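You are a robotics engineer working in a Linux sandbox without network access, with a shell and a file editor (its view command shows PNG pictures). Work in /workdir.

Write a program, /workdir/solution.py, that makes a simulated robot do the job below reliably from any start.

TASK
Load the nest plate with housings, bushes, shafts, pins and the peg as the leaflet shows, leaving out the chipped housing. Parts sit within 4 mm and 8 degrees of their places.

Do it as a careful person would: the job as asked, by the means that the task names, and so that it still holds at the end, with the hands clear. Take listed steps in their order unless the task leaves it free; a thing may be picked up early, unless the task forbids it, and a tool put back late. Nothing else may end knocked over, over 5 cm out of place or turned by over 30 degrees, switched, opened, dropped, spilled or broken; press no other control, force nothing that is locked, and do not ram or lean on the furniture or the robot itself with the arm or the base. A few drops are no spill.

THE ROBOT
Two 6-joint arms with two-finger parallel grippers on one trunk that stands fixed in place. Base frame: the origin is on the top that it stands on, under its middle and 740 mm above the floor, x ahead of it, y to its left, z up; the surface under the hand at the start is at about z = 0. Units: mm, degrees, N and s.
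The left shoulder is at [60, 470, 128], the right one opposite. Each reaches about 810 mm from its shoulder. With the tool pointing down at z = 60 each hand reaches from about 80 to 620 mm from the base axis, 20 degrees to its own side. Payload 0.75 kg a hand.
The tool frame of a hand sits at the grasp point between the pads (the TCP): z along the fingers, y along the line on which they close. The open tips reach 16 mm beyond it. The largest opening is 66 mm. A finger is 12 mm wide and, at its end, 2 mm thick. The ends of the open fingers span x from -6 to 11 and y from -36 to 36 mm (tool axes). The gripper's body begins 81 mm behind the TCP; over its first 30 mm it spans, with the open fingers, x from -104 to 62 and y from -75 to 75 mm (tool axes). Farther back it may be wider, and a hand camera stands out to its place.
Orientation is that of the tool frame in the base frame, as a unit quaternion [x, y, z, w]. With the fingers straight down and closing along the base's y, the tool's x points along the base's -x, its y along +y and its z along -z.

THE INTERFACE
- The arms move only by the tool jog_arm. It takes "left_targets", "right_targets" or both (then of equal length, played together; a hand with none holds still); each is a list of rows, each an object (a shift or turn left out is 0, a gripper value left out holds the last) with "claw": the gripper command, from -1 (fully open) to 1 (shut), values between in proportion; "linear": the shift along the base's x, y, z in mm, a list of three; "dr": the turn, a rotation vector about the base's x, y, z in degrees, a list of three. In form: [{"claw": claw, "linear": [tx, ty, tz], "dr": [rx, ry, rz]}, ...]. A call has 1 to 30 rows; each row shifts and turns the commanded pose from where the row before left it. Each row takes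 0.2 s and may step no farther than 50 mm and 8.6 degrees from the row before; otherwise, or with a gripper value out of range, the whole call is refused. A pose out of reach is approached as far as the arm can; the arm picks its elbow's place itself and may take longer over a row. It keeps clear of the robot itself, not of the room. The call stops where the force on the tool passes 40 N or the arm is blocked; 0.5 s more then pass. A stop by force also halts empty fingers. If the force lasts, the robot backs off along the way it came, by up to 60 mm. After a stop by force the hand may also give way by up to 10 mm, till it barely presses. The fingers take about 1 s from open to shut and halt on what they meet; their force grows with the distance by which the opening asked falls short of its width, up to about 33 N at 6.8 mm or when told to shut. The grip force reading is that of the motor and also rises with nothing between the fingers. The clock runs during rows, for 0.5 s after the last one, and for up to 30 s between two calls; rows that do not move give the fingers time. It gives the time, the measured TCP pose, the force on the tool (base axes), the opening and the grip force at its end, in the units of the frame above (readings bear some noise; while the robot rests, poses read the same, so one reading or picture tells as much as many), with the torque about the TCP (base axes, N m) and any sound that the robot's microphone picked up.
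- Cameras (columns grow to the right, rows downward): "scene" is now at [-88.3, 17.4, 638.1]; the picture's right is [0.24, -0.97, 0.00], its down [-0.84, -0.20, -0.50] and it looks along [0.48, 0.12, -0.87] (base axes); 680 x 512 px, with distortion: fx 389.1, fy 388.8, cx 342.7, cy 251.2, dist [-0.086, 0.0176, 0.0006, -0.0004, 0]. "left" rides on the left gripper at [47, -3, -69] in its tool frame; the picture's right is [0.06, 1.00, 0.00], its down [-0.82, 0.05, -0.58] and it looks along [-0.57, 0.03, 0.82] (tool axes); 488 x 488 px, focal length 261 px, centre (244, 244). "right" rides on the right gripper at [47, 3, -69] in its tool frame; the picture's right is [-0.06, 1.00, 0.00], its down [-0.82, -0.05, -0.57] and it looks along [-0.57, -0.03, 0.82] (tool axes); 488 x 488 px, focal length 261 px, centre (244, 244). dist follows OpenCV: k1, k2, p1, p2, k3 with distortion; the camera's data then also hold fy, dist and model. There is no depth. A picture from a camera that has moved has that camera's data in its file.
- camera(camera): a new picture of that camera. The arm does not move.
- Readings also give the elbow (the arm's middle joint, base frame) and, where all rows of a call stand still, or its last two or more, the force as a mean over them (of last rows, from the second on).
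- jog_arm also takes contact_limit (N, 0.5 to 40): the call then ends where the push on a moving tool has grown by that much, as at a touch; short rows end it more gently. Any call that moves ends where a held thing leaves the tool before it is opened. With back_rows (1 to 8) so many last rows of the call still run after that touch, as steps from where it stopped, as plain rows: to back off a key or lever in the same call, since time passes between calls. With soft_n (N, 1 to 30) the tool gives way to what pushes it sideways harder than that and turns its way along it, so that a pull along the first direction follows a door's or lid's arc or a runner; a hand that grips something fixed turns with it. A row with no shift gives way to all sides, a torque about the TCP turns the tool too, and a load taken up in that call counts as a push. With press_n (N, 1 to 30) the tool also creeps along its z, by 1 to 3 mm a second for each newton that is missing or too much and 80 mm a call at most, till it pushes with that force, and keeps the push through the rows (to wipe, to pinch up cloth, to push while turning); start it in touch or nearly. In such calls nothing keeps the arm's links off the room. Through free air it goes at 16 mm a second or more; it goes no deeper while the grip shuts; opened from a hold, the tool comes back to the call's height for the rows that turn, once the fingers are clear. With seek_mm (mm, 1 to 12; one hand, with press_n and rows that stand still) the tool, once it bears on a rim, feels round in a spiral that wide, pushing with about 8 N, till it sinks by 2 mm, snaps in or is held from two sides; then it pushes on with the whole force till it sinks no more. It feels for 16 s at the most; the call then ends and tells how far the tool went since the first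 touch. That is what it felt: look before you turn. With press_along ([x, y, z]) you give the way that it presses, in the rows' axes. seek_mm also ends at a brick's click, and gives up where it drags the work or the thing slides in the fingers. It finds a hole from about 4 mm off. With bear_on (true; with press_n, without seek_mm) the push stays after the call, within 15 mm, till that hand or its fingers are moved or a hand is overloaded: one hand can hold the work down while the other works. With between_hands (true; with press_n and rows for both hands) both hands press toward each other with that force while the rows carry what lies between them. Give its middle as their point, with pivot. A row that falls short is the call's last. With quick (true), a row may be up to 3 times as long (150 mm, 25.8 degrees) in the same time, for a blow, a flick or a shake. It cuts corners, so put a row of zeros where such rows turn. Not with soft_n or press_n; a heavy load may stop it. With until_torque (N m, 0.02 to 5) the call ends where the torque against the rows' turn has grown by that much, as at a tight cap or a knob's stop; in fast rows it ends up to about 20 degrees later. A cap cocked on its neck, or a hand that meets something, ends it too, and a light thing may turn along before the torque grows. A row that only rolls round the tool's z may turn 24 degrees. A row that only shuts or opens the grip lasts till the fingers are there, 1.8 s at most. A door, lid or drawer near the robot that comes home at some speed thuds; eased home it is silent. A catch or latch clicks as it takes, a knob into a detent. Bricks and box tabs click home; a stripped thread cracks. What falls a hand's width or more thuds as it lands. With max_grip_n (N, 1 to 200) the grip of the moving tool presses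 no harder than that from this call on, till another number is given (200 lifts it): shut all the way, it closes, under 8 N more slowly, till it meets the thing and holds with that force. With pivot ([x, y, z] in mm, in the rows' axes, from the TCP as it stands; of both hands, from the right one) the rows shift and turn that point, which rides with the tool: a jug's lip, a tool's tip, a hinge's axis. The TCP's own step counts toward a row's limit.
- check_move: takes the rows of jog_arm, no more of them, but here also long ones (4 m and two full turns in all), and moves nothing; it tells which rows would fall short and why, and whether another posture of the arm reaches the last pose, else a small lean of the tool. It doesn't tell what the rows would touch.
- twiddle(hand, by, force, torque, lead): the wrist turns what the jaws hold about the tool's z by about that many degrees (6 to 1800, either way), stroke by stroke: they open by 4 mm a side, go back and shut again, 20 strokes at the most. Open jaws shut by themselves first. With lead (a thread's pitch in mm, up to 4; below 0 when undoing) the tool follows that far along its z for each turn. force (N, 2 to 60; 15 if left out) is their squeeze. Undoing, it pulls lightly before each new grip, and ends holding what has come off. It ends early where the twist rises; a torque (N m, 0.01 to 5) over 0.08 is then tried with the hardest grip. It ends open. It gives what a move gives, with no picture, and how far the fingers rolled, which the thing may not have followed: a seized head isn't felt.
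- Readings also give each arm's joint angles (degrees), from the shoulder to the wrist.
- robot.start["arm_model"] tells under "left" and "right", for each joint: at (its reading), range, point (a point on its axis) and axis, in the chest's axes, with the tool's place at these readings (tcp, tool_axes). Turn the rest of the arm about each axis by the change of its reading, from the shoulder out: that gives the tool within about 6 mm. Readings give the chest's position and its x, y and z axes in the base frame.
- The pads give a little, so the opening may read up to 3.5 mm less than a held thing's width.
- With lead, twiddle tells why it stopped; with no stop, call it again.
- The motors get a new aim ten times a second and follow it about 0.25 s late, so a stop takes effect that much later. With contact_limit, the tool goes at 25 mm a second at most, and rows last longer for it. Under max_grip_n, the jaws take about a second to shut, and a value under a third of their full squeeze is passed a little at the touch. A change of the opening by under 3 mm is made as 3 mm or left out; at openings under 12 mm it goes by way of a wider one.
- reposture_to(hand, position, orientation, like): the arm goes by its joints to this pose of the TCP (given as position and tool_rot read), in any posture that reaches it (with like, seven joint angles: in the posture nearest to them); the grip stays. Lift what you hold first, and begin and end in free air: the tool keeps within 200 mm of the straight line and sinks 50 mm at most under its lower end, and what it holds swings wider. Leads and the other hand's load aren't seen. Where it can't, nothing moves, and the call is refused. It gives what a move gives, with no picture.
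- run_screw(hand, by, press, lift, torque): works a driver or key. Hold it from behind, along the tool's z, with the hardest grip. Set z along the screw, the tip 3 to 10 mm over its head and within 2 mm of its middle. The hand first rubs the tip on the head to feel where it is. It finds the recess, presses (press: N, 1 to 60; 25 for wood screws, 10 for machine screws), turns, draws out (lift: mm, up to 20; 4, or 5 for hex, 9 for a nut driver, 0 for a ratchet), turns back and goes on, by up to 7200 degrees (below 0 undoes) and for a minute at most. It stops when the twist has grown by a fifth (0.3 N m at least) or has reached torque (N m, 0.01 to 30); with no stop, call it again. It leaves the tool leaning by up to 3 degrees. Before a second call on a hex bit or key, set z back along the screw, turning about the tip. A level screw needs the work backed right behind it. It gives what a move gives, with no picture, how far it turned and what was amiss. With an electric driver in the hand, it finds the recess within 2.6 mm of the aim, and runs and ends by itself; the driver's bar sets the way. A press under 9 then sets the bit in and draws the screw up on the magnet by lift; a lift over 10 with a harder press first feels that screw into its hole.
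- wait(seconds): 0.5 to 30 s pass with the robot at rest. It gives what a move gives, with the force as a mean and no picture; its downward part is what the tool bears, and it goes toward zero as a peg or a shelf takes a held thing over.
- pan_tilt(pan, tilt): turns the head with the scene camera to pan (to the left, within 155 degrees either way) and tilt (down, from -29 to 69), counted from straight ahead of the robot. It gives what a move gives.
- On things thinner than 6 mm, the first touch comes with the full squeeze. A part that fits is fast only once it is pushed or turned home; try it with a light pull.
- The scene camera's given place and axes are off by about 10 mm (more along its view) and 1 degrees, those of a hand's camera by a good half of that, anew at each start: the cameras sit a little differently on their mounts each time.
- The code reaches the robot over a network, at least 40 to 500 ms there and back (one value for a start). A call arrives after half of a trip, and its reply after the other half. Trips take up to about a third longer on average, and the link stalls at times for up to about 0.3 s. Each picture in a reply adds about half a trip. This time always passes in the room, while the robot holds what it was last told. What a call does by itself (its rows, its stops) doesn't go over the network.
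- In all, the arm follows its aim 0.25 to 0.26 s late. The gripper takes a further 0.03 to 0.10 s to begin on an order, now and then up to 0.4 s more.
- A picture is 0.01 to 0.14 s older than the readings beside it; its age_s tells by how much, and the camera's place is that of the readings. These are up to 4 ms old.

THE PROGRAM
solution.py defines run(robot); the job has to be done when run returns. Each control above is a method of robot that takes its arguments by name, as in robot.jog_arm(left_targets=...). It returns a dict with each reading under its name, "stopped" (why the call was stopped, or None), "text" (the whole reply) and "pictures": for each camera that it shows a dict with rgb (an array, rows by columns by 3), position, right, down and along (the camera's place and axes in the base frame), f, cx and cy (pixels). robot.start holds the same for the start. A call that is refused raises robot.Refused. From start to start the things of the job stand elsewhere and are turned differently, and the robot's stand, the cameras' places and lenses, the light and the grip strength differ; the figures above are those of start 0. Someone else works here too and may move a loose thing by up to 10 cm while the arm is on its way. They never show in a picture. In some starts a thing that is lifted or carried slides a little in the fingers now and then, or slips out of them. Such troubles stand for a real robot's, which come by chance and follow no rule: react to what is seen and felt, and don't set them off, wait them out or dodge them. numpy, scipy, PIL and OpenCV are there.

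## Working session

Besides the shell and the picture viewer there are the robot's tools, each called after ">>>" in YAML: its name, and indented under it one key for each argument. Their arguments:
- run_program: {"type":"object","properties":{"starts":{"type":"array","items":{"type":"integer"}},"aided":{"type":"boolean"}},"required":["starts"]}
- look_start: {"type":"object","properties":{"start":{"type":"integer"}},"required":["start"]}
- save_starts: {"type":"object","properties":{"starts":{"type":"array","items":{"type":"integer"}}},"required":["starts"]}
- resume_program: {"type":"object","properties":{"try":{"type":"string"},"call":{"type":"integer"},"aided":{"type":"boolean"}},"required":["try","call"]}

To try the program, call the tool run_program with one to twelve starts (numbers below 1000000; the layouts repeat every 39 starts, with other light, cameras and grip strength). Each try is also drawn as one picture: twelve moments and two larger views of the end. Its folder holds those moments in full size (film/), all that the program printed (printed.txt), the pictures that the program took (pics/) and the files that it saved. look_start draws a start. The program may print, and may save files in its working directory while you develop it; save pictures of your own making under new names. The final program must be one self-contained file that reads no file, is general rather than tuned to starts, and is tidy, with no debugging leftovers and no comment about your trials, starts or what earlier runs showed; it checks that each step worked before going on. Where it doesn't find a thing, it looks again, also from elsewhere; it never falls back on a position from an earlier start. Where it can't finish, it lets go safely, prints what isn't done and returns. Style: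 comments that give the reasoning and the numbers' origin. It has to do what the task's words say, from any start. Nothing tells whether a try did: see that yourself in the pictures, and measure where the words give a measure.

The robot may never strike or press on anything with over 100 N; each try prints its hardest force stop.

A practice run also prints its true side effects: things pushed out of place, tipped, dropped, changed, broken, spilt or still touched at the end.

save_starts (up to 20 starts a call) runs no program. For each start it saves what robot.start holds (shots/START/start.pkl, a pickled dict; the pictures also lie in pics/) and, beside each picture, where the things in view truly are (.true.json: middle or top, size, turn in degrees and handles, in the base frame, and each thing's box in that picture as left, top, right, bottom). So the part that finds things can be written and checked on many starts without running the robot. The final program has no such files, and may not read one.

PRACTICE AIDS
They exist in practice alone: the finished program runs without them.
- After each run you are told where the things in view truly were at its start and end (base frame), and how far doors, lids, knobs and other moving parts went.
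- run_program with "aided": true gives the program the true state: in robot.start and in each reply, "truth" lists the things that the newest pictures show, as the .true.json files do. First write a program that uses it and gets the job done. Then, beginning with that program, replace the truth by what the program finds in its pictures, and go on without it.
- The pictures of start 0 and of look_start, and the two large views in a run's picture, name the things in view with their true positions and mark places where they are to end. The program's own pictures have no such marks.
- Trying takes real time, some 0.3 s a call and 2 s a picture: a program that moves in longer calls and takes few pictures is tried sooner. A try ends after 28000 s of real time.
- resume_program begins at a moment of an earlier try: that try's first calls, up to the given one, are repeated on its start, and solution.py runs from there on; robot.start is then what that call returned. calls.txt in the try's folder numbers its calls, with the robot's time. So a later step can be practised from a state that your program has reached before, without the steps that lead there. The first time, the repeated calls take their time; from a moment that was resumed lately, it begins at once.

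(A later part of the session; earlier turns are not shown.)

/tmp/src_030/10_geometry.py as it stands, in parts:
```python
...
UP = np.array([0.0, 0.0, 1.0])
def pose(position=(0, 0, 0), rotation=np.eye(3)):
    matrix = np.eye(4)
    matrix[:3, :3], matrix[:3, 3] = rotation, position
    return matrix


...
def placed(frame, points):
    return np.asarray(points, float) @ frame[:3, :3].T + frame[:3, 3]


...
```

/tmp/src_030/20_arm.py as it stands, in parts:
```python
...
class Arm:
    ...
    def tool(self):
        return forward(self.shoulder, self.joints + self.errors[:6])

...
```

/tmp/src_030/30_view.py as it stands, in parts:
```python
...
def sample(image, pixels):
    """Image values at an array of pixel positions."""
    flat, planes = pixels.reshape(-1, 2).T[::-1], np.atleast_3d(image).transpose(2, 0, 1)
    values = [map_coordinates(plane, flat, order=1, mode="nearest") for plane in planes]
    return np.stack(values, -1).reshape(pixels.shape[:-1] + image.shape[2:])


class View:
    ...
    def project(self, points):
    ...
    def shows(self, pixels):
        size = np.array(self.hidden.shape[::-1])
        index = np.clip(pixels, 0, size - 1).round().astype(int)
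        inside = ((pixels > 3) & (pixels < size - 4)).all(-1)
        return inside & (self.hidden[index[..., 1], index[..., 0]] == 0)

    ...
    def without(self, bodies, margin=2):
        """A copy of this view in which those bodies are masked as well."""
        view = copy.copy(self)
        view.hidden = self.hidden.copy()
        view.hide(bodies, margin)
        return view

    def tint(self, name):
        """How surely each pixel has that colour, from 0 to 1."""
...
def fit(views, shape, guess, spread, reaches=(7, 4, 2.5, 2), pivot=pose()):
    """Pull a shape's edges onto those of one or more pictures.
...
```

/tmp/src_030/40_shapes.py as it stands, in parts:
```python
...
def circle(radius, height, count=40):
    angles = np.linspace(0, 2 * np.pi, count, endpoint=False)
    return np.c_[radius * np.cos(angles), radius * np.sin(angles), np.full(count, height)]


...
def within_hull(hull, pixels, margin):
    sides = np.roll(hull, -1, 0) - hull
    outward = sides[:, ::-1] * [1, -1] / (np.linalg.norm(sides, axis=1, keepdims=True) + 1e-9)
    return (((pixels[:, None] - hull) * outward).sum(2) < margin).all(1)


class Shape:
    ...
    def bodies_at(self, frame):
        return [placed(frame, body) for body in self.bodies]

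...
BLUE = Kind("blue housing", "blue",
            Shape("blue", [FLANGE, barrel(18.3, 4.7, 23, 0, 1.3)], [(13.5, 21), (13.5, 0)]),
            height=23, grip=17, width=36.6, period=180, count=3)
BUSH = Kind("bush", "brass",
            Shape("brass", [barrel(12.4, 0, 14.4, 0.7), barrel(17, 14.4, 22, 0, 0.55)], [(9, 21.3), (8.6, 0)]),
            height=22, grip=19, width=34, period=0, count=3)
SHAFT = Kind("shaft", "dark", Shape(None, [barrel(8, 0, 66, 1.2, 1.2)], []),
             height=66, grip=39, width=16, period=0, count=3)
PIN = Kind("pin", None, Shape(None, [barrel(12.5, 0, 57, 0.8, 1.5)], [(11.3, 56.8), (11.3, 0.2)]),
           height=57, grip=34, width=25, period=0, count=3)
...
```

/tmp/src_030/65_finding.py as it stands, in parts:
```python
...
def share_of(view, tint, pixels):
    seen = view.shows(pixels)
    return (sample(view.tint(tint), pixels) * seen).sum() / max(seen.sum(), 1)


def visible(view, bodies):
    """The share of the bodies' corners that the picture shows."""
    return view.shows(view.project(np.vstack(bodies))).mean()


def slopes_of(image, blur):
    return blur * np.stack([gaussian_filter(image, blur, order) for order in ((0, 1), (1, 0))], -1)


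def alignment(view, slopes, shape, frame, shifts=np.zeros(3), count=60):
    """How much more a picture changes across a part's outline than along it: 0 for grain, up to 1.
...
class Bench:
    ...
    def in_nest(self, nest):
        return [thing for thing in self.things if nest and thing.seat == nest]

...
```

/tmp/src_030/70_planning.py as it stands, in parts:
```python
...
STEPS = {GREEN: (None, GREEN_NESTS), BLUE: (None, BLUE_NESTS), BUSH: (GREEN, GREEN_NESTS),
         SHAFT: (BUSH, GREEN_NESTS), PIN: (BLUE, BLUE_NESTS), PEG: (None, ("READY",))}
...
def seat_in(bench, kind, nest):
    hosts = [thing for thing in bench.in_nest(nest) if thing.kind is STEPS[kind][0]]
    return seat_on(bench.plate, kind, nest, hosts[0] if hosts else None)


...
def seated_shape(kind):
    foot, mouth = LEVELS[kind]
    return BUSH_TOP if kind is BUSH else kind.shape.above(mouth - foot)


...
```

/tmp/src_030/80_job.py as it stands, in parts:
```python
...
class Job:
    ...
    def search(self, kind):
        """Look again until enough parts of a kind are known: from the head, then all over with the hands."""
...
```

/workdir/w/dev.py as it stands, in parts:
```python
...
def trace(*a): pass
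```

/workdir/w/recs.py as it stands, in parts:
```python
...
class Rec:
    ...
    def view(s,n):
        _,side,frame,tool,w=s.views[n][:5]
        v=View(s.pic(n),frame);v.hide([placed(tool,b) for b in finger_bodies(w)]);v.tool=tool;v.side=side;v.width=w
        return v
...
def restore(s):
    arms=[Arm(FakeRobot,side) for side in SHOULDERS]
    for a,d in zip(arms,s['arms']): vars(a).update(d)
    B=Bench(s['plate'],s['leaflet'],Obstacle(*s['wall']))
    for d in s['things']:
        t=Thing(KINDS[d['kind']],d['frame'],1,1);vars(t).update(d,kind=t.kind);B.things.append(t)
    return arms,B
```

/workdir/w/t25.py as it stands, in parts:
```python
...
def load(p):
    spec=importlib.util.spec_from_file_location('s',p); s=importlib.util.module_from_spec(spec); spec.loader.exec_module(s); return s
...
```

View /workdir/w/a.jpg

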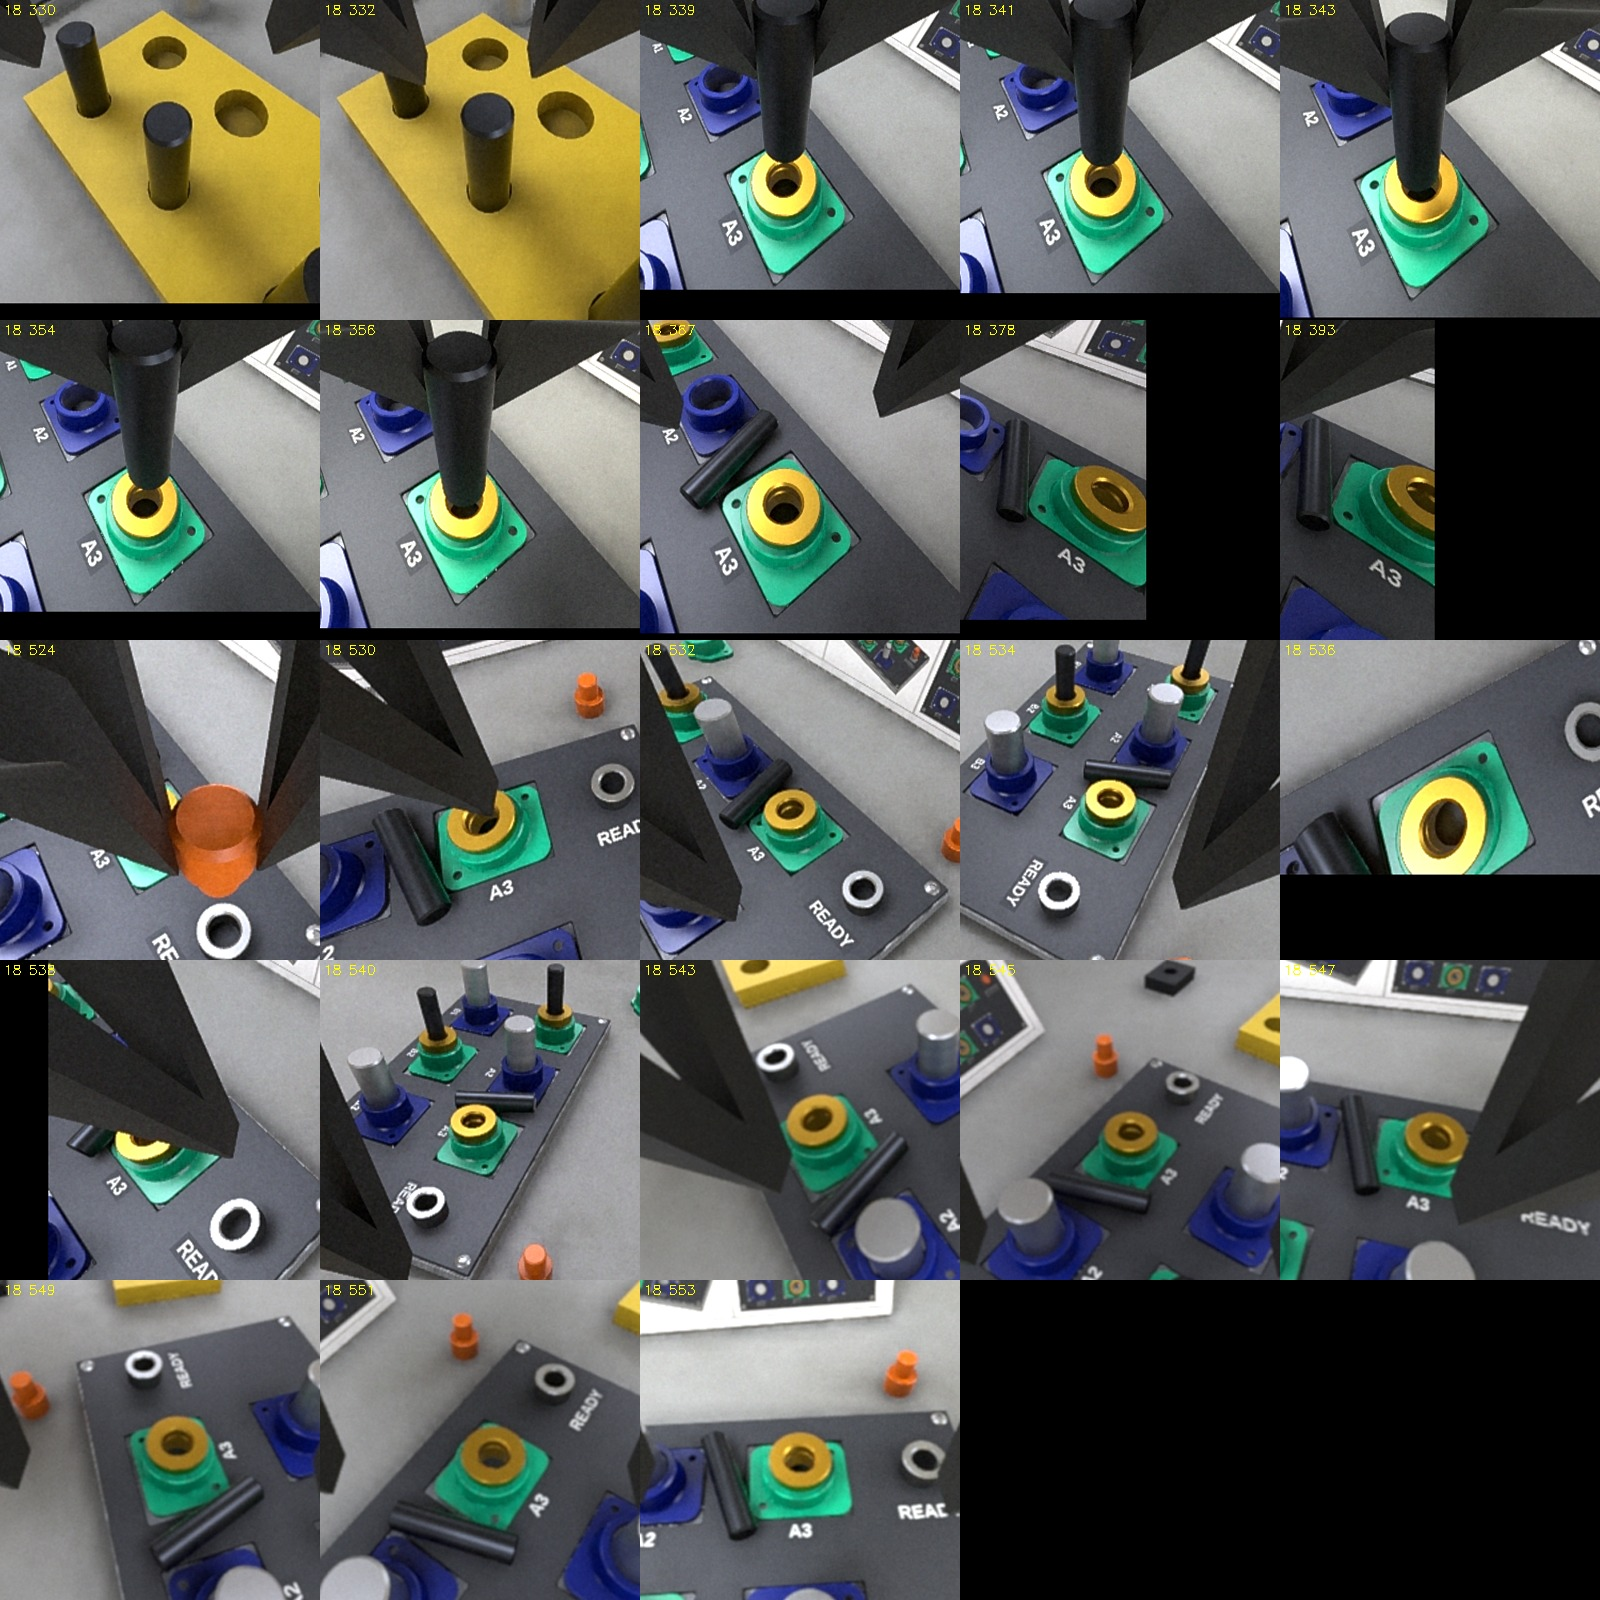

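```bash
cd /workdir && head -13 w/dev.py && sed -n '/^def seen_in/,/^def opening_for/p' src/70_planning.py && cat > w/t27.py <<'E'
# outline ratings and colour shares for filled and empty shaft / pin seats
exec(open('/workdir/w/recs.py').read())
import re
from multiprocessing import Pool
def one(d):
    name=os.path.basename(d);R=Rec(name);S=pickle.load(open(d+'/states.pkl','rb'));out=[]
    tr=open(d+'/trace.txt').read()
    revs=[int(x) for x in re.findall(r'\[(\d+)\] review 3',tr)]
    ns=sorted(R.views)
    jobs=[]
    for n,st in S.items():
        if st['load']: continue
        if n in R.views and n not in revs and re.search(rf'\[{n}\]   seen .*\[1\.\]\n\[{n}\] [a-z]',tr): jobs.append((st,[n],True))
        if n in revs: jobs.append((st,[m for m in ns if m<=n][-3:],False))
    for st,ms,single in jobs:
        arms,B=restore(st)
        if not any(t.seat and t.kind in (BLUE,BUSH) for t in B.things): continue
        views=[R.view(m) for m in ms]
        for kind in (SHAFT,PIN):
            for nest in STEPS[kind][1]:
                seat=seat_in(B,kind,nest)
                if not seat.host: continue
                if single and np.linalg.norm(views[0].tool[:2,3]-seat.frame[:2,3])>25: continue
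                full=any(t.kind is kind for t in B.in_nest(nest))
                shape=seated_shape(kind);middle=np.vstack(shape.bodies_at(seat.frame)).mean(0)
                others=[t for t in B.things if (t.seat,t.kind)!=(seat.nest,kind)]
                vs=[v.without([b for t in others for b in t.bodies if np.linalg.norm(t.middle-v.eye)<np.linalg.norm(middle-v.eye)]) for v in views]
                frame,sup,_=fit(vs,shape,seat.frame,[1.5,1.5,0.6,0.6,0.6,0.01],(5,3,2,2),pose(kind.height/2*UP))
                sh=np.array([visible(v,shape.bodies_at(frame)) for v in vs])
                if sh.sum()<0.35*len(vs): continue
                al=[alignment(v,slopes_of(v.rgb.mean(2),1.0),shape,frame,count=500) for v in vs]
                sure=(sup+sh@al/sh.sum())/2
                host=seat.host.kind;F=[]
                # points on the host's top that a seated part would hide
                ring=placed(pose([*frame[:2,3],0]),circle({SHAFT:13,PIN:16}[kind],seat.mouth,72))
                for v in vs:
                    px=v.project(ring);body=v.project(np.vstack(shape.bodies_at(frame)))
                    hull=body[cv2.convexHull(body.astype(np.float32),returnPoints=False)[:,0]]
                    ins=within_hull(hull,px,-1.5)&v.shows(px)
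                    F.append((ins.sum(),float((sample(v.tint(host.tint),px)*ins).sum())))
                core=np.vstack([circle(kind.width/4,h,6) for h in seat.mouth-seat.frame[2,3]+np.linspace(2,14,5)])
                C=[(v.shows(v.project(placed(frame,core))).sum(),share_of(v,host.tint,v.project(placed(frame,core)))) for v in vs]
                out.append((name,ms[-1],kind.name,nest,full,single,sure,sum(f[0] for f in F),sum(f[1] for f in F)/max(1,sum(f[0] for f in F)),sum(c[0]*c[1] for c in C)/max(1,sum(c[0] for c in C))))
    return out
if __name__=='__main__':
    ds=sorted(sum([glob.glob(f'/workdir/runs/{r}_start*') for r in sys.argv[1:]],[]))
    pickle.dump(sum(Pool(2).map(one,ds,1),[]),open('/tmp/t27.pkl','wb'))
E
export OMP_NUM_THREADS=1 OPENBLAS_NUM_THREADS=1; python3 build.py; time timeout 570 python3 w/t27.py 026 027 028 030
```

```text
import sys,pickle,glob
src=''.join(open(p).read() for p in sorted(glob.glob('/workdir/src/*.py')))
exec(compile(src,'src','exec'))
np.set_printoptions(precision=2,suppress=True,linewidth=200)
def draw(view,shape,frame,sc=3,pad=25,im=None):
    P,N,K=shape.edges(view,frame); uv=view.project(placed(frame,P)); ok=view.shows(uv)
    lo=np.clip(uv.min(0)-pad,0,None).astype(int); hi=np.minimum(uv.max(0)+pad,view.rgb.shape[1::-1]).astype(int)
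    im=np.clip(view.rgb[lo[1]:hi[1],lo[0]:hi[0],::-1],0,255).astype(np.uint8)
    if im.size==0: return np.zeros((10,10,3),np.uint8)
    if sc>20: sc=sc/max(im.shape[:2])
    im=cv2.resize(im,None,fx=sc,fy=sc,interpolation=cv2.INTER_CUBIC)
    for u,o in zip((uv-lo+.5)*sc-.5,ok): cv2.circle(im,tuple(u.round().astype(int).tolist()),1,(0,0,255) if o else (255,255,0),-1)
    return im[::-1,::-1].copy() if view.rgb.shape[0]==view.rgb.shape[1] else im
def seen_in(bench, views, kind, seat):
    """The pose of a part of that kind if the pictures show it home in a seat, else None.

    The outline is held level and at the seat's height, so that a part caught on a rim does not match it.
    """
    shape = seated_shape(kind)
    middle = np.vstack(shape.bodies_at(seat.frame)).mean(0)
    others = [thing for thing in bench.things if (thing.seat, thing.kind) != (seat.nest, kind)]
    views = [view.without([body for thing in others for body in thing.bodies
                           if np.linalg.norm(thing.middle - view.eye) < np.linalg.norm(middle - view.eye)])
             for view in views]
    spread = [1.5, 1.5, 0.3, 0.2, 0.2, 3] if kind.period else [1.5, 1.5, 0.6, 0.6, 0.6, 0.01]
    frame, sureness, _ = fit(views, shape, seat.frame, spread, (5, 3, 2, 2), pose(kind.height / 2 * UP))
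    shares = np.array([visible(view, shape.bodies_at(frame)) for view in views])
    if shares.sum() < 0.35 * max(len(views), 1):
        return None
    if not shape.tint:
        # An empty seat's own edges support up to half of an outline that has no colour to go by.
        alignments = [alignment(view, slopes_of(view.rgb.mean(2), 1.0), shape, frame, count=500) for view in views]
        sureness = (sureness + shares @ alignments / shares.sum()) / 2
    if kind is BUSH:
        sureness *= max(share_of(view, "brass", view.project(placed(frame, circle(13.5, 22)))) for view in views) > 0.2
    trace("  seen", kind.name, seat.nest, step_between(seat.frame, frame), sureness, shares)  #D
    return frame if sureness > 0.57 and sits_in(seat, kind, frame) else None


def opening_for(width):multiprocessing.pool.RemoteTraceback: 
"""
Traceback (most recent call last):
  File "/workdir/w/t27.py", line 6, in one
    name=os.path.basename(d);R=Rec(name);S=pickle.load(open(d+'/states.pkl','rb'));out=[]
         ^^
NameError: name 'os' is not defined. Did you mean: 'ds'? Or did you forget to import 'os'?
"""

The above exception was the direct cause of the following exception:

Traceback (most recent call last):
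  File "/workdir/w/t27.py", line 47, in <module>
    pickle.dump(sum(Pool(2).map(one,ds,1),[]),open('/tmp/t27.pkl','wb'))
                    ~~~~~~~~~~~^^^^^^^^^^
NameError: name 'os' is not defined

real	0m0.765s
user	0m0.605s
sys	0m0.123s
```

```bash
cd /workdir && ls && wc -l src/*.py && cat src/80_job.py
```

```text
__pycache__
build.py
pics
runs
shots
solution.py
src
start0
w
   113 src/10_geometry.py
   186 src/20_arm.py
   199 src/30_view.py
   191 src/40_shapes.py
   119 src/50_room.py
    71 src/60_calibration.py
   315 src/65_finding.py
   271 src/70_planning.py
   638 src/80_job.py
  2103 total
# ---------------------------------------------------------------- the job

# Looking at these spots, which are about 200 mm apart, the hands see all of the bench that they reach.
LOOKOUTS = [np.array([x, side * y, 0]) for side in (1, -1)
            for x, y in ((330, 250), (520, 130), (560, 400), (400, 600), (150, 640), (130, 230), (250, 60), (80, 110))]
# A calculation that a picture gives nothing to go on is a setback like any other.
TROUBLES = (Setback, ValueError)


def aligned(tool, held, frame, period):
    """The tool pose, with the least turn from this one, that brings the held part upright to that pose."""
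    part = tool @ held
    righting = Rotation.align_vectors([UP], [part[:3, 2]])[0].as_matrix()
    rotation = about_z(wrapped(yaw_of(frame) - bearing(righting @ part[:3, 0]), period) if period else 0) @ righting
    return pose(frame[:3, 3] - rotation @ part[:3, 3], rotation) @ tool


def lowest_point(thing, frame):
    return np.vstack(thing.kind.shape.bodies_at(frame))[:, 2].min()


def hovering(tool):
    """The pose raised until the fingertips, which reach up to 18 mm below the TCP, clear everything."""
    return above(tool, tool[2, 3] - 18)


class Job:
    def __init__(self, robot):
        self.robot, self.arms = robot, [Arm(robot, side) for side in SHOULDERS]
        self.bench, self.working, self.head_error = None, None, pose()
        # The part that is being moved, until it is seen to rest again, and its pose in the tool frame
        # as it was taken and as last seen.
        self.load, self.taken, self.held = None, None, None
        self.missing = []  # parts to be looked for, each as its kind and last known place
        self.mishap = None  # where a part fell that has not been found since
        self.searched = set()  # the kinds that have been searched for since one last went missing
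        self.troubled = False  # something may have upset the plate since it was last reviewed
        self.reviewed = False  # nothing has been added to the plate since then
        self.bumped = False  # a hand has met something that was not thought to be there

    # ---- getting about

    @staticmethod
    def parking(arm):
        """Beside the shoulder and so high that the arm hides nothing of the bench from the head."""
        side = np.sign(arm.shoulder[1])
        return hand_pose([270, 520 * side, 320], 15 * side)

    def holds(self, arm):
        return self.load is not None and arm.opening == 0 and arm.width > 5

    def roomy(self, tool):
        return clearance(placed(tool, gripper_points(OPEN)), self.bench.fixtures) > 15

    def travel(self, arm, goal, opening=None):
        """Go high over the bench, and arrive with the fingers at that opening. One arm works at a time."""
        if self.working is not arm:
            self.park()
            self.working = arm
        load = self.load.kind.shape.bodies_at(self.held) if self.holds(arm) else []
        lowest = placed(arm.tool, np.vstack([gripper_points(arm.width), *load]))[:, 2].min()
        if lowest < OVER_ALL - 8:
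            arm.move(above(arm.tool, lowest))
        if opening and opening < arm.opening:
            arm.set_fingers(opening)
        elif opening and self.roomy(arm.tool):
            arm.opening = opening
        points = np.vstack([gripper_points(max(arm.opening, arm.width)), *load])
        for _ in range(2):
            if not arm.command_known:
                arm.reset_to(arm.command)
            if arm.follow(paced(route(arm, goal, points, self.bench.obstacles()), 35)):
                break
        else:
            raise Setback(f"the {arm.side} arm fell short of its goal")
        if opening and opening != arm.opening:
            arm.set_fingers(opening)

    def park(self):
        if self.working:
            self.travel(self.working, self.parking(self.working))
            self.working = None

    # ---- looking

    def head_view(self, pan):
        self.robot.pan_tilt(pan=pan, tilt=58)
        picture = self.robot.camera(camera="scene")["pictures"]["scene"]
        return View(picture, camera_pose(picture) @ self.head_error)

    def correct_head(self, view, plate):
        """The plate's known pose corrects that of the head camera, which is some 10 mm and a degree off."""
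        seen = fit([view], Plate(), shifted(best_match(view, Plate.pattern(), plate, (32, 32, 0))[0], Plate.TOP * UP),
                   [10, 10, 10, 0.5, 0.5, 2], (4, 2.5, 2, 2)).frame
        change = inverse(view.frame) @ plate @ inverse(seen) @ view.frame
        view.frame, self.head_error = view.frame @ change, self.head_error @ change

    def find_leaflet(self, view, plate):
        """The leaflet's pose and the pegboard behind it, or None."""
        leaflet, score = best_match(view, leaflet_pattern(), plate @ standing(220, 0), (144, 304, 24))
        trace("leaflet", leaflet[:2, 3], yaw_of(leaflet), score)  #D
        return (leaflet, wall_behind(view, leaflet)) if score > 0.5 else None

    def set_up(self):
        """Find plate and leaflet, calibrate both arms on the plate, and survey the bench."""
        for arm in self.arms:
            arm.reset_to(arm.joints_for(self.parking(arm)))
        for pan in (0, 25, -25):
            overview = self.head_view(pan)
            plate, score = best_match(overview, Plate.pattern(), standing(320, 0), (176, 448, 32))
            if score > 0.7:
                plate = shifted(plate, Plate.TOP * UP)
                self.correct_head(overview, plate)
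                if background := self.find_leaflet(overview, plate):
                    self.bench = Bench(plate, *background)
                    break
        else:
            raise Setback("the plate or the leaflet is not in sight")
        sightings, views = [], []
        unknown_parts = [Obstacle(pose(), (2000, 2000), 0, SHAFT.height + 5)]
        for arm in self.arms:
            for viewpoint in VIEWPOINTS:
                tool = facing(arm, plate[:3, 3], *viewpoint, self.bench.obstacles() + unknown_parts)
                if tool is not None and sum(s.arm is arm for s in sightings) < 5:
                    self.travel(arm, tool)
                    views.append((arm, arm.joints, arm.look()))
                    sightings += sight_plate(arm, views[-1][2], plate)
                    plate = calibrate(self.arms, sightings, plate)
            if sum(s.arm is arm for s in sightings) < 3:
                raise Setback(f"the {arm.side} hand's camera does not make out the plate")
            self.park()
            sightings += sight_fingertips(arm, arm.look())
        plate = calibrate(self.arms, sightings, plate)
        trace("calibrated", plate[:2, 3], yaw_of(plate), [(s.arm.side[0], int(s.of_plate)) for s in sightings])  #D
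        self.correct_head(overview, plate)
        self.bench.plate = plate
        self.survey_from_head()
        for arm, joints, view in views:
            view.frame = arm.camera_at(joints, arm.errors)
            self.bench.scan(view, plate[:2, 3], 300)

    def survey_from_head(self):
        """Look all over the bench, beginning with the leaflet, whose stand is loose too."""
        self.park()
        self.bumped, bench = False, self.bench
        for pan, y, reach in ((0, 0, 480), (40, 400, 380), (-40, -400, 380)):
            view = self.head_view(pan)
            if pan == 0:
                bench.leaflet, bench.wall = self.find_leaflet(view, bench.plate) or (bench.leaflet, bench.wall)
            bench.scan(view, np.array([360, y]), np.array([420, reach]))

    def views_of(self, arm, spot, swings, distance, height):
        """Pictures of a spot with a hand camera, from those of the sides that the arm can get to."""
        views = []
        for swing in swings:
            tool = facing(arm, np.r_[spot[:2], 0], swing, distance, height, self.bench.obstacles())
            if tool is not None:
                with contextlib.suppress(NoWay):
                    self.travel(arm, tool, OPEN)
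                    views.append(arm.look())
        return views

    def nearest_arm(self, spot):
        """The working arm is kept unless the other one is much nearer."""
        return min(self.arms, key=lambda arm: apart(pose(spot), pose(arm.shoulder)) - 80 * (arm is self.working))

    def candidates(self, kind):
        return [thing for thing in self.bench.loose(kind) if thing.whole is not False]

    def views_round(self, spot):
        return self.views_of(self.nearest_arm(spot), spot, (-70, 0, 70), 50, 150)

    def hunt(self, kind, spot):
        """Look round a spot from three sides for a part that may lie in any way, even in a seat."""
        for centred_on_it in (False, True):
            views = self.views_round(spot)
            trace("hunt", kind.name, spot, len(views))  #D
            for seat in open_seats(self.bench, kind):
                frame = seen_in(self.bench, views, kind, seat) if apart(seat.frame, pose(spot)) < 150 else None
                if frame is not None:
                    self.note_seated(Thing(kind, frame, 1.0, 0.0), seat)
                    return
            if not views:
                return
            thing = self.bench.find_astray(views, kind, spot)
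            # Clutter rates up to 0.15. The fingers hide part of a picture, so a find off its middle gets a second look.
            plain = apart(pose(thing.middle), pose(spot)) < 40 and thing.rating > SURE
            if plain or centred_on_it or thing.rating < 0.2:
                break
            spot = thing.middle * [1, 1, 0]
        if thing.rating > 0.35:
            seats = [seat for seat in open_seats(self.bench, kind) if sits_in(seat, kind, thing.frame)]
            if seats:
                self.note_seated(thing, seats[0])
            else:
                self.bench.things.append(thing)
        for view in views:
            self.bench.scan(view, spot[:2], 150)

    def lacking(self, kind):
        return len(self.candidates(kind)) < len(open_seats(self.bench, kind))

    def search(self, kind):
        """Look again until enough parts of a kind are known: from the head, then all over with the hands."""
        self.searched.add(kind)
        side = self.working.shoulder[1] if self.working else 0
        self.survey_from_head()
        if self.mishap is None:
            # A part that merely was overlooked stands upright, and one picture finds it.
            # The arm that worked last begins, as parts are laid out near one another.
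            spots = sorted(LOOKOUTS, key=lambda spot: spot[1] * side < 0)
            for spot in spots:
                if self.lacking(kind):
                    for view in self.views_of(self.arms[int(spot[1] < 0)], spot, [0], 60, 190):
                        self.bench.scan(view, spot[:2], 200)
        else:
            spots = sorted(LOOKOUTS, key=lambda spot: np.linalg.norm(spot - self.mishap))
        for spot in spots:
            if self.lacking(kind):
                self.hunt(kind, spot)

    def unseen(self, stack, views):
        """Measure a nest's parts anew, from the bottom up; returns those that are not seen home."""
        lost = []
        for thing in stack:
            seat = seat_in(self.bench, thing.kind, thing.seat)
            # A shaft hides most of its bush, which cannot go anywhere without it.
            covered = thing.kind is BUSH and thing is not stack[-1]
            frame = seat.frame if covered else seen_in(self.bench, views, thing.kind, seat)
            if frame is None:
                lost.append(thing)
            else:
                thing.frame = standing(*frame[:2, 3], seat.frame[2, 3], yaw_of(frame))
        return lost

    def review(self):
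        """Look the plate over. A part that is not seen home, even from close by, counts as missing."""
        stacks = [sorted(self.bench.in_nest(nest), key=lambda thing: list(STEPS).index(thing.kind))
                  for nest in [*Plate.NESTS, "READY"] if self.bench.in_nest(nest)]
        overview = self.views_round(placed(self.bench.plate, Plate.CORNERS.mean(0))) if stacks else []
        trace("review", len(overview))  #D
        for stack in stacks:
            doubtful = self.unseen(stack, overview)
            for thing in self.unseen(stack, self.views_round(stack[0].middle)) if doubtful else []:
                if thing in doubtful:
                    self.miss(thing)
        self.troubled, self.reviewed = False, True

    def miss(self, thing):
        if thing in self.bench.things:
            self.bench.things.remove(thing)
        self.missing.append((thing.kind, thing.middle * [1, 1, 0]))
        self.searched.discard(thing.kind)

    def inspect(self, thing, view):
        """Tell whether a green housing is whole, from more sides if its boss hides a corner."""
        guess, corners = thing.frame, [None] * 4
        chipped = [other for other in self.bench.things if other.whole is False]
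        arms = sorted(self.arms, key=lambda arm: apart(guess, pose(arm.shoulder)))[:1 if chipped else 2]
        further = (other for arm in arms for swing in (70, -70, 0)
                   for other in self.views_of(arm, thing.middle, [swing], 30, 120))
        for view in itertools.chain([view], further):
            self.bench.scan(view, thing.middle, 100)
            if thing not in self.bench.things:
                return
            corners = [old if new is None else new for old, new in zip(corners, flange_corners(view, guess))]
            trace("corners", corners)  #D
            if False in corners or None not in corners:
                break
        # Only one housing is chipped: that settles a hidden corner, and a second chip puts the first in doubt.
        if False in corners:
            for other in chipped:
                other.whole = None
        elif None in corners and not chipped:
            raise Setback("a green housing could not be seen all round")
        thing.whole = False not in corners

    # ---- picking

    def descend(self, arm, point, spot, tolerance):
        """Lower a point of the tool to a spot, then trim with the wrist until it is within tolerance sideways."""
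        for trim in range(4):
            miss = spot - placed(arm.tool, point)
            if trim and np.hypot(*miss[:2]) < tolerance:
                break
            arm.move(shifted(arm.swung(point, spot), min(miss[2], 0) * UP), 10)
        trace("  descend", trim, spot - placed(arm.tool, point))  #D

    def hover(self, plan):
        """Go to above a part. Fingers that are wide open hide least of it, but there may be no room for that."""
        goal = hovering(plan.pick)
        self.travel(plan.arm, goal, OPEN if self.roomy(goal) else opening_for(plan.width))
< truncated lines 314-381 >
..._fingers(0)
        self.descend(arm, PAD, placed(plan.pick, PAD) + 25 * UP, 1.0)
        arm.move(shifted(arm.tool, (plan.pick - arm.tool)[2, 3] * UP), 6, free=False)
        thing.frame = shifted(thing.frame, (plan.place - plan.pick)[:3, 3])
        self.mishap, self.troubled = thing.middle, True
        self.miss(thing)
        arm.move(plan.place, 3, free=False)
        arm.move(hovering(arm.tool))

    # ---- placing

    def sight_seat(self, view, kind, seat):
        """Measure a seat anew, by the part that has its hole or else by the plate; None if that is not seen."""
        plate = self.bench.plate
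        if seat.host:
            host = seat.host.kind
            seat.host.frame = standing(*seat.host.frame[:2, 3], Plate.TOP + LEVELS[host][0], yaw_of(seat.host.frame))
            found = fit([view], seated_shape(host), seat.host.frame,
                        [2, 2, 0.3, 0.05, 0.05, 2 if host.period else 0.01])
            trace("  host", found.frame[:3, 3] - seat.host.frame[:3, 3], found.support, found.count)  #D
            if found.support < 0.5:
                return None
            seat.host.frame = found.frame
            return seat_on(plate, kind, seat.nest, seat.host)
        view = view.without([body for thing in self.bench.things for body in thing.bodies])
        if kind is PEG:
            shape, centre = Socket(), pose(Plate.SOCKET)
        else:
            shape, centre = Plate([nest for nest in Plate.NESTS if not self.bench.in_nest(nest)]), pose()
        found = fit([view], shape, plate @ centre, [2, 2, 0.3, 0.1, 0.1, 0.3], (5, 3, 2, 2))
        trace("  seat", (found.frame @ inverse(centre))[:3, 3] - plate[:3, 3], found.support, found.count)  #D
        return seat_on(found.frame @ inverse(centre), kind, seat.nest, None) if found.support > 0.6 else None

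    def sight_load(self, arm, shape):
        """Measure how the part sits in the fingers now; returns the rest of the picture."""
        kind = self.load.kind
        if not self.holds(arm):
            raise Setback(f"a {kind.name} slipped out of the fingers")
        view, guess = arm.look(), arm.tool @ self.taken
        # In the fingers a part mostly slides down and swings about the closing line, if it moves at all.
        # For one that was taken lying, down has been ahead as well.
        pivot = inverse(guess) @ standing(*placed(arm.tool, PAD), heading_of(arm.tool))
        slides = range(0, int(kind.height - kind.grip) + 7, 3)
        found = best_fit([view], shape, [shifted(guess, -slide * UP) for slide in slides],
                         [2 if self.load.astray else 0.5, 0.5, 4, 0.4, 3, 1.5], (6, 3, 2, 2), pivot)
        if found.support < 0.5:
            # It may also roll along the pads. So loose a fit has to match much better to be believed.
            rolls = [guess @ pivot @ standing(ahead, 0, 0, yaw) @ inverse(pivot)
                     for ahead in (-8, -4, 0, 4, 8) for yaw in (-12, 0, 12)]
            rolled = best_fit([view], shape, rolls, [4, 0.5, 4, 0.4, 3, 10], (8, 6, 3, 2, 2), pivot)
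            trace("  rolled", found.support, rolled.support)  #D
            found = rolled if rolled.support > 0.8 else found
        trace("  held", step_between(guess @ pivot, found.frame @ pivot), found.support, found.count)  #D
        if found.support > 0.5:
            self.held = inverse(arm.tool) @ found.frame
        return view.without(kind.shape.bodies_at(arm.tool @ self.held), 3)

    def sight_both(self, arm, seat):
        """Measure the held part and its seat in one picture, so that the arm's errors cancel."""
        kind = self.load.kind
        return self.sight_seat(self.sight_load(arm, BUSH_TOP if kind is BUSH else kind.shape), kind, seat)

    def plunge(self, arm, aim, level, tolerance):
        """Lower the held part's foot to a level; False if something holds it up by more than the tolerance.

        The soft arm presses with about 1 N for each mm that it stays short. The chamfers are too
        rough to guide a part in, so one that bears on a rim is led round in small circles till it drops.
        """
        foot = self.held[:3, 3]
        arm.move(shifted(arm.swung(foot, aim), (level - placed(arm.tool, foot)[2]) * UP), 4, free=False)
        trace("  plunge", placed(arm.tool, foot) - np.r_[aim[:2], level])  #D
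        if placed(arm.tool, foot)[2] > level + 3.5:
            # Pressing drifts the foot away from the arm, so the circles begin on the near side.
            ring = [aim + 2 * about_z(heading_of(arm.tool) + angle)[:, 0] for angle in range(180, 901, 45)]
            arm.follow([arm.swung(foot, spot) for spot in ring + [aim]], free=False)
            trace("  wiggled", placed(arm.tool, foot) - np.r_[aim[:2], level])  #D
        return placed(arm.tool, foot)[2] < level + tolerance

    def insert(self, arm, seat, offset):
        """Line the part up over the mouth, aside by an offset, and lower it; returns the seat and if it went in."""
        kind = self.load.kind
        for height in (30, 14):
            tool = aligned(arm.tool, self.held, seat.frame, kind.period)
            arm.move(shifted(tool, (seat.mouth + height - seat.frame[2, 3]) * UP))
            seat = self.sight_both(arm, seat) or seat
        foot, aim = self.held[:3, 3], seat.frame[:3, 3] + about_z(heading_of(arm.tool)) @ np.r_[offset, 0]
        self.descend(arm, foot, np.r_[aim[:2], seat.mouth + 6], 0.6)
        # The fingertips stay above the mouth, so a bush, whose flange they reach past, drops the last of the way.
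        tips = placed(arm.tool, np.vstack(finger_bodies(arm.width)))[:, 2].min() - placed(arm.tool, foot)[2]
        bottom = max(aim[2] - 1, seat.mouth + 1 - tips)
        # In stages, as a bush has a ledge 7.6 mm down its bore.
        for level in [level for level in (seat.mouth - 7, seat.mouth - 15) if level > bottom + 3] + [bottom]:
            # Where it is the seat itself that stops a part, the arm's height may be 4 mm off besides.
            if not self.plunge(arm, aim, level, 6 if level < aim[2] else 3.5):
                arm.move(shifted(arm.tool, (seat.mouth + 8 - placed(arm.tool, foot)[2]) * UP), 8, free=False)
                return seat, False
        return seat, True

    def release(self, arm):
        """Let go where the part stands, and return a picture of it from above."""
        self.load.frame = arm.tool @ self.held
        arm.set_fingers(opening_for(arm.width + 1.5))
        arm.move(shifted(arm.tool, 25 * UP), 10)
        if self.roomy(hovering(arm.tool)):
            arm.opening = OPEN
        arm.move(hovering(arm.tool))
        return arm.look()

    def note_seated(self, thing, seat):
        thing.frame = standing(*thing.frame[:2, 3], seat.frame[2, 3], yaw_of(thing.frame))
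        thing.seat, thing.astray, thing.whole, self.reviewed = seat.nest, False, True, False
        self.bench.things.append(thing)

    def seat_load(self, plan, seat):
        """Carry the held part to its seat, put it in, and see that it is home."""
        arm, thing, kind = plan.arm, self.load, self.load.kind
        self.travel(arm, above(aligned(plan.place, self.held, seat.frame, kind.period), seat.frame[2, 3]))
        sighted = self.sight_both(arm, seat)
        if seat.host and not sighted and not self.reviewed:
            raise Setback(f"the {seat.host.kind.name} in {seat.nest} is not as it was left")
        seat = sighted or seat
        # The circles find a hole from 1.6 mm off; the offsets double that.
        for offset in ((0, 0), (0, 0), (-2, 0), (2, 0), (0, 2), (0, -2)):
            seat, inside = self.insert(arm, seat, offset)
            if inside:
                break
        else:
            raise Setback(f"a {kind.name} would not go into {seat.nest}")
        view = self.release(arm)
        seat = self.sight_seat(view.without(kind.shape.bodies_at(seat.frame), 3), kind, seat) or seat
        frame = seen_in(self.bench, [view], kind, seat)
        if frame is None:
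            raise Setback(f"a {kind.name} does not seem to sit in {seat.nest}")
        thing.frame, self.load = frame, None
        self.note_seated(thing, seat)

    def set_down(self, plan):
        """Put the held part on the bare bench. Unless it is then seen to stand, it counts as missing."""
        arm, thing, kind = plan.arm, self.load, self.load.kind
        self.travel(arm, above(plan.place, lowest_point(thing, plan.place @ self.held)))
        arm.move(shifted(plan.place, (28 - lowest_point(thing, plan.place @ self.held)) * UP))
        self.sight_load(arm, kind.shape)
        upright = lean_of(plan.place @ self.taken) < 15
        tool = aligned(arm.tool, self.held, arm.tool @ self.held, 0) if upright else arm.tool
        arm.move(shifted(tool, (10 - lowest_point(thing, tool @ self.held)) * UP))
        # 2.5 mm cover the error of the height, and press with as many newtons at most.
        arm.move(shifted(arm.tool, (-2.5 - lowest_point(thing, arm.tool @ self.held)) * UP), 4, free=False)
        view = self.bench.masked(self.release(arm), kind)
        frame, sureness = measure(view, kind, kind.shape, standing(*thing.frame[:2, 3], 0, yaw_of(thing.frame)))
        trace("  set down", frame[:3, 3] - thing.frame[:3, 3], lean_of(thing.frame), sureness)  #D
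        self.load = None
        if upright and sureness > SURE:
            thing.frame, thing.rating, thing.astray = frame, sureness, False
            thing.distance = np.linalg.norm(thing.middle - view.eye)
            self.bench.things.append(thing)
        else:
            self.mishap = thing.middle
            self.miss(thing)

    # ---- the steps

    def recover(self):
        """A move did not end as planned. A part that is still held is set down; any other is to be looked for."""
        arm, thing = self.working, self.load
        self.troubled = True
        if self.holds(arm):
            arm.set_fingers(0)  # emptied fingers take a second to shut
        if self.holds(arm):
            plans = (plan_aside(self.bench, arm, thing, self.held, arm.width, tilt)
                     for tilt in (polar(arm, arm.tool)[4], 0, 20))
            plan = next((plan for plan in plans if plan.arm), None)
            if not plan:
                raise Setback(f"there is no room to set a {thing.kind.name} down")
            self.set_down(plan)
            return
        if arm.opening == 0:
            thing.frame = arm.tool @ self.held
        self.load, self.mishap = None, thing.middle
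        self.miss(thing)
        arm.move(hovering(arm.tool))

    def carry(self, arm, thing, seat):
        trace(thing.kind.name, arm.side, thing.frame[:2, 3], "->", seat.nest or seat.frame[:2, 3])  #D
        thing.setbacks += 1
        plan = self.approach(arm, thing, seat)
        trace("  plan", plan.cost, polar(arm, plan.pick), polar(arm, plan.place))  #D
        self.pick(thing, plan)
        if seat.nest:
            self.seat_load(plan, seat)
        else:
            self.set_down(plan)
            thing.setbacks = 0

    def move_one(self, things):
        """Bring one of these parts on. One that has gone astray comes first, as it may be in the others' way."""
        fallen = [thing for thing in things if lean_of(thing.frame) > FALLEN]
        upright = [thing for thing in things if thing not in fallen]
        for thing in fallen:
            if (plan := plan_righting(self.bench, self.arms, thing)).arm:
                trace("righting", thing.kind.name, plan.cost, plan.arm.side, polar(plan.arm, plan.pick), polar(plan.arm, plan.place))  #D
                self.pick(thing, plan)
                return self.set_down(plan)
        for group in filter(None, ([thing for thing in upright if thing.astray], upright)):
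            if move := next_move(self.bench, self.arms, group, open_seats(self.bench, group[0].kind)):
                return self.carry(*move)
        for thing in fallen:
            if (plan := plan_shove(self.bench, self.arms, thing)).arm:
                trace("righting by shove", thing.kind.name, plan.cost, plan.arm.side, polar(plan.arm, plan.pick), plan.place[:3, 3] - plan.pick[:3, 3])  #D
                return self.shove(thing, plan)
        for thing in fallen or upright:
            self.miss(thing)
        raise Setback(f"no hand can get at a {things[0].kind.name}")

    def advance(self, kind):
        """Make the next move of that kind's step; False if no such part is to be found."""
        if not self.lacking(kind):
            self.mishap = None
        if self.lacking(kind) and kind not in self.searched:
            self.search(kind)
        elif self.candidates(kind):
            self.move_one(self.candidates(kind))
        else:
            return False
        return True

    def to_do(self):
        """What the plate still lacks, in the leaflet's order."""
        filled = [(thing.kind, thing.seat) for thing in self.bench.things] if self.bench else []
        return [(kind, nest) for kind, (_, nests) in STEPS.items() for nest in nests if (kind, nest) not in filled]

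    def work(self):
        """Do the most urgent thing, over and over, until all is done or 40 of them bring no progress."""
        least, tries, ready = len(self.to_do()), 0, False
        while tries < 40:
            try:
                if not ready:
                    tries += 13  # setting up gets three tries
                    self.set_up()
                    tries, ready = 0, True
                elif self.load:
                    self.recover()
                elif self.bumped:
                    self.survey_from_head()
                elif self.missing:
                    self.hunt(*self.missing.pop(0))
                elif self.troubled or not (self.to_do() or self.reviewed):
                    self.review()
                elif not self.to_do() or not self.advance(self.to_do()[0][0]):
                    return
            except TROUBLES as setback:
                print(f"Looking again: {setback}.")
                if self.working:
                    self.working.shunned.append(self.working.tool)
                    self.bumped |= "force" in str(self.working.stopped) or "blocked" in str(self.working.stopped)
            tries = 0 if len(self.to_do()) < least else tries + 1
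            least = min(least, len(self.to_do()))

    def finish(self):
        """Put down what is held, take the hands away, and say how things stand."""
        for _ in range(3):
            try:
                if self.load:
                    self.recover()
                self.park()
                break
            except TROUBLES as setback:
                print(f"While clearing up: {setback}.")
        for kind, nest in self.to_do():
            print(f"Not done: no {kind.name} is seated in {nest}.")
        if not self.to_do():
            print("The plate is loaded." if self.reviewed else "The plate is loaded, but could not be looked over.")


def run(robot):
    job = Job(robot)
    try:
        job.work()
    finally:
        job.finish()
```

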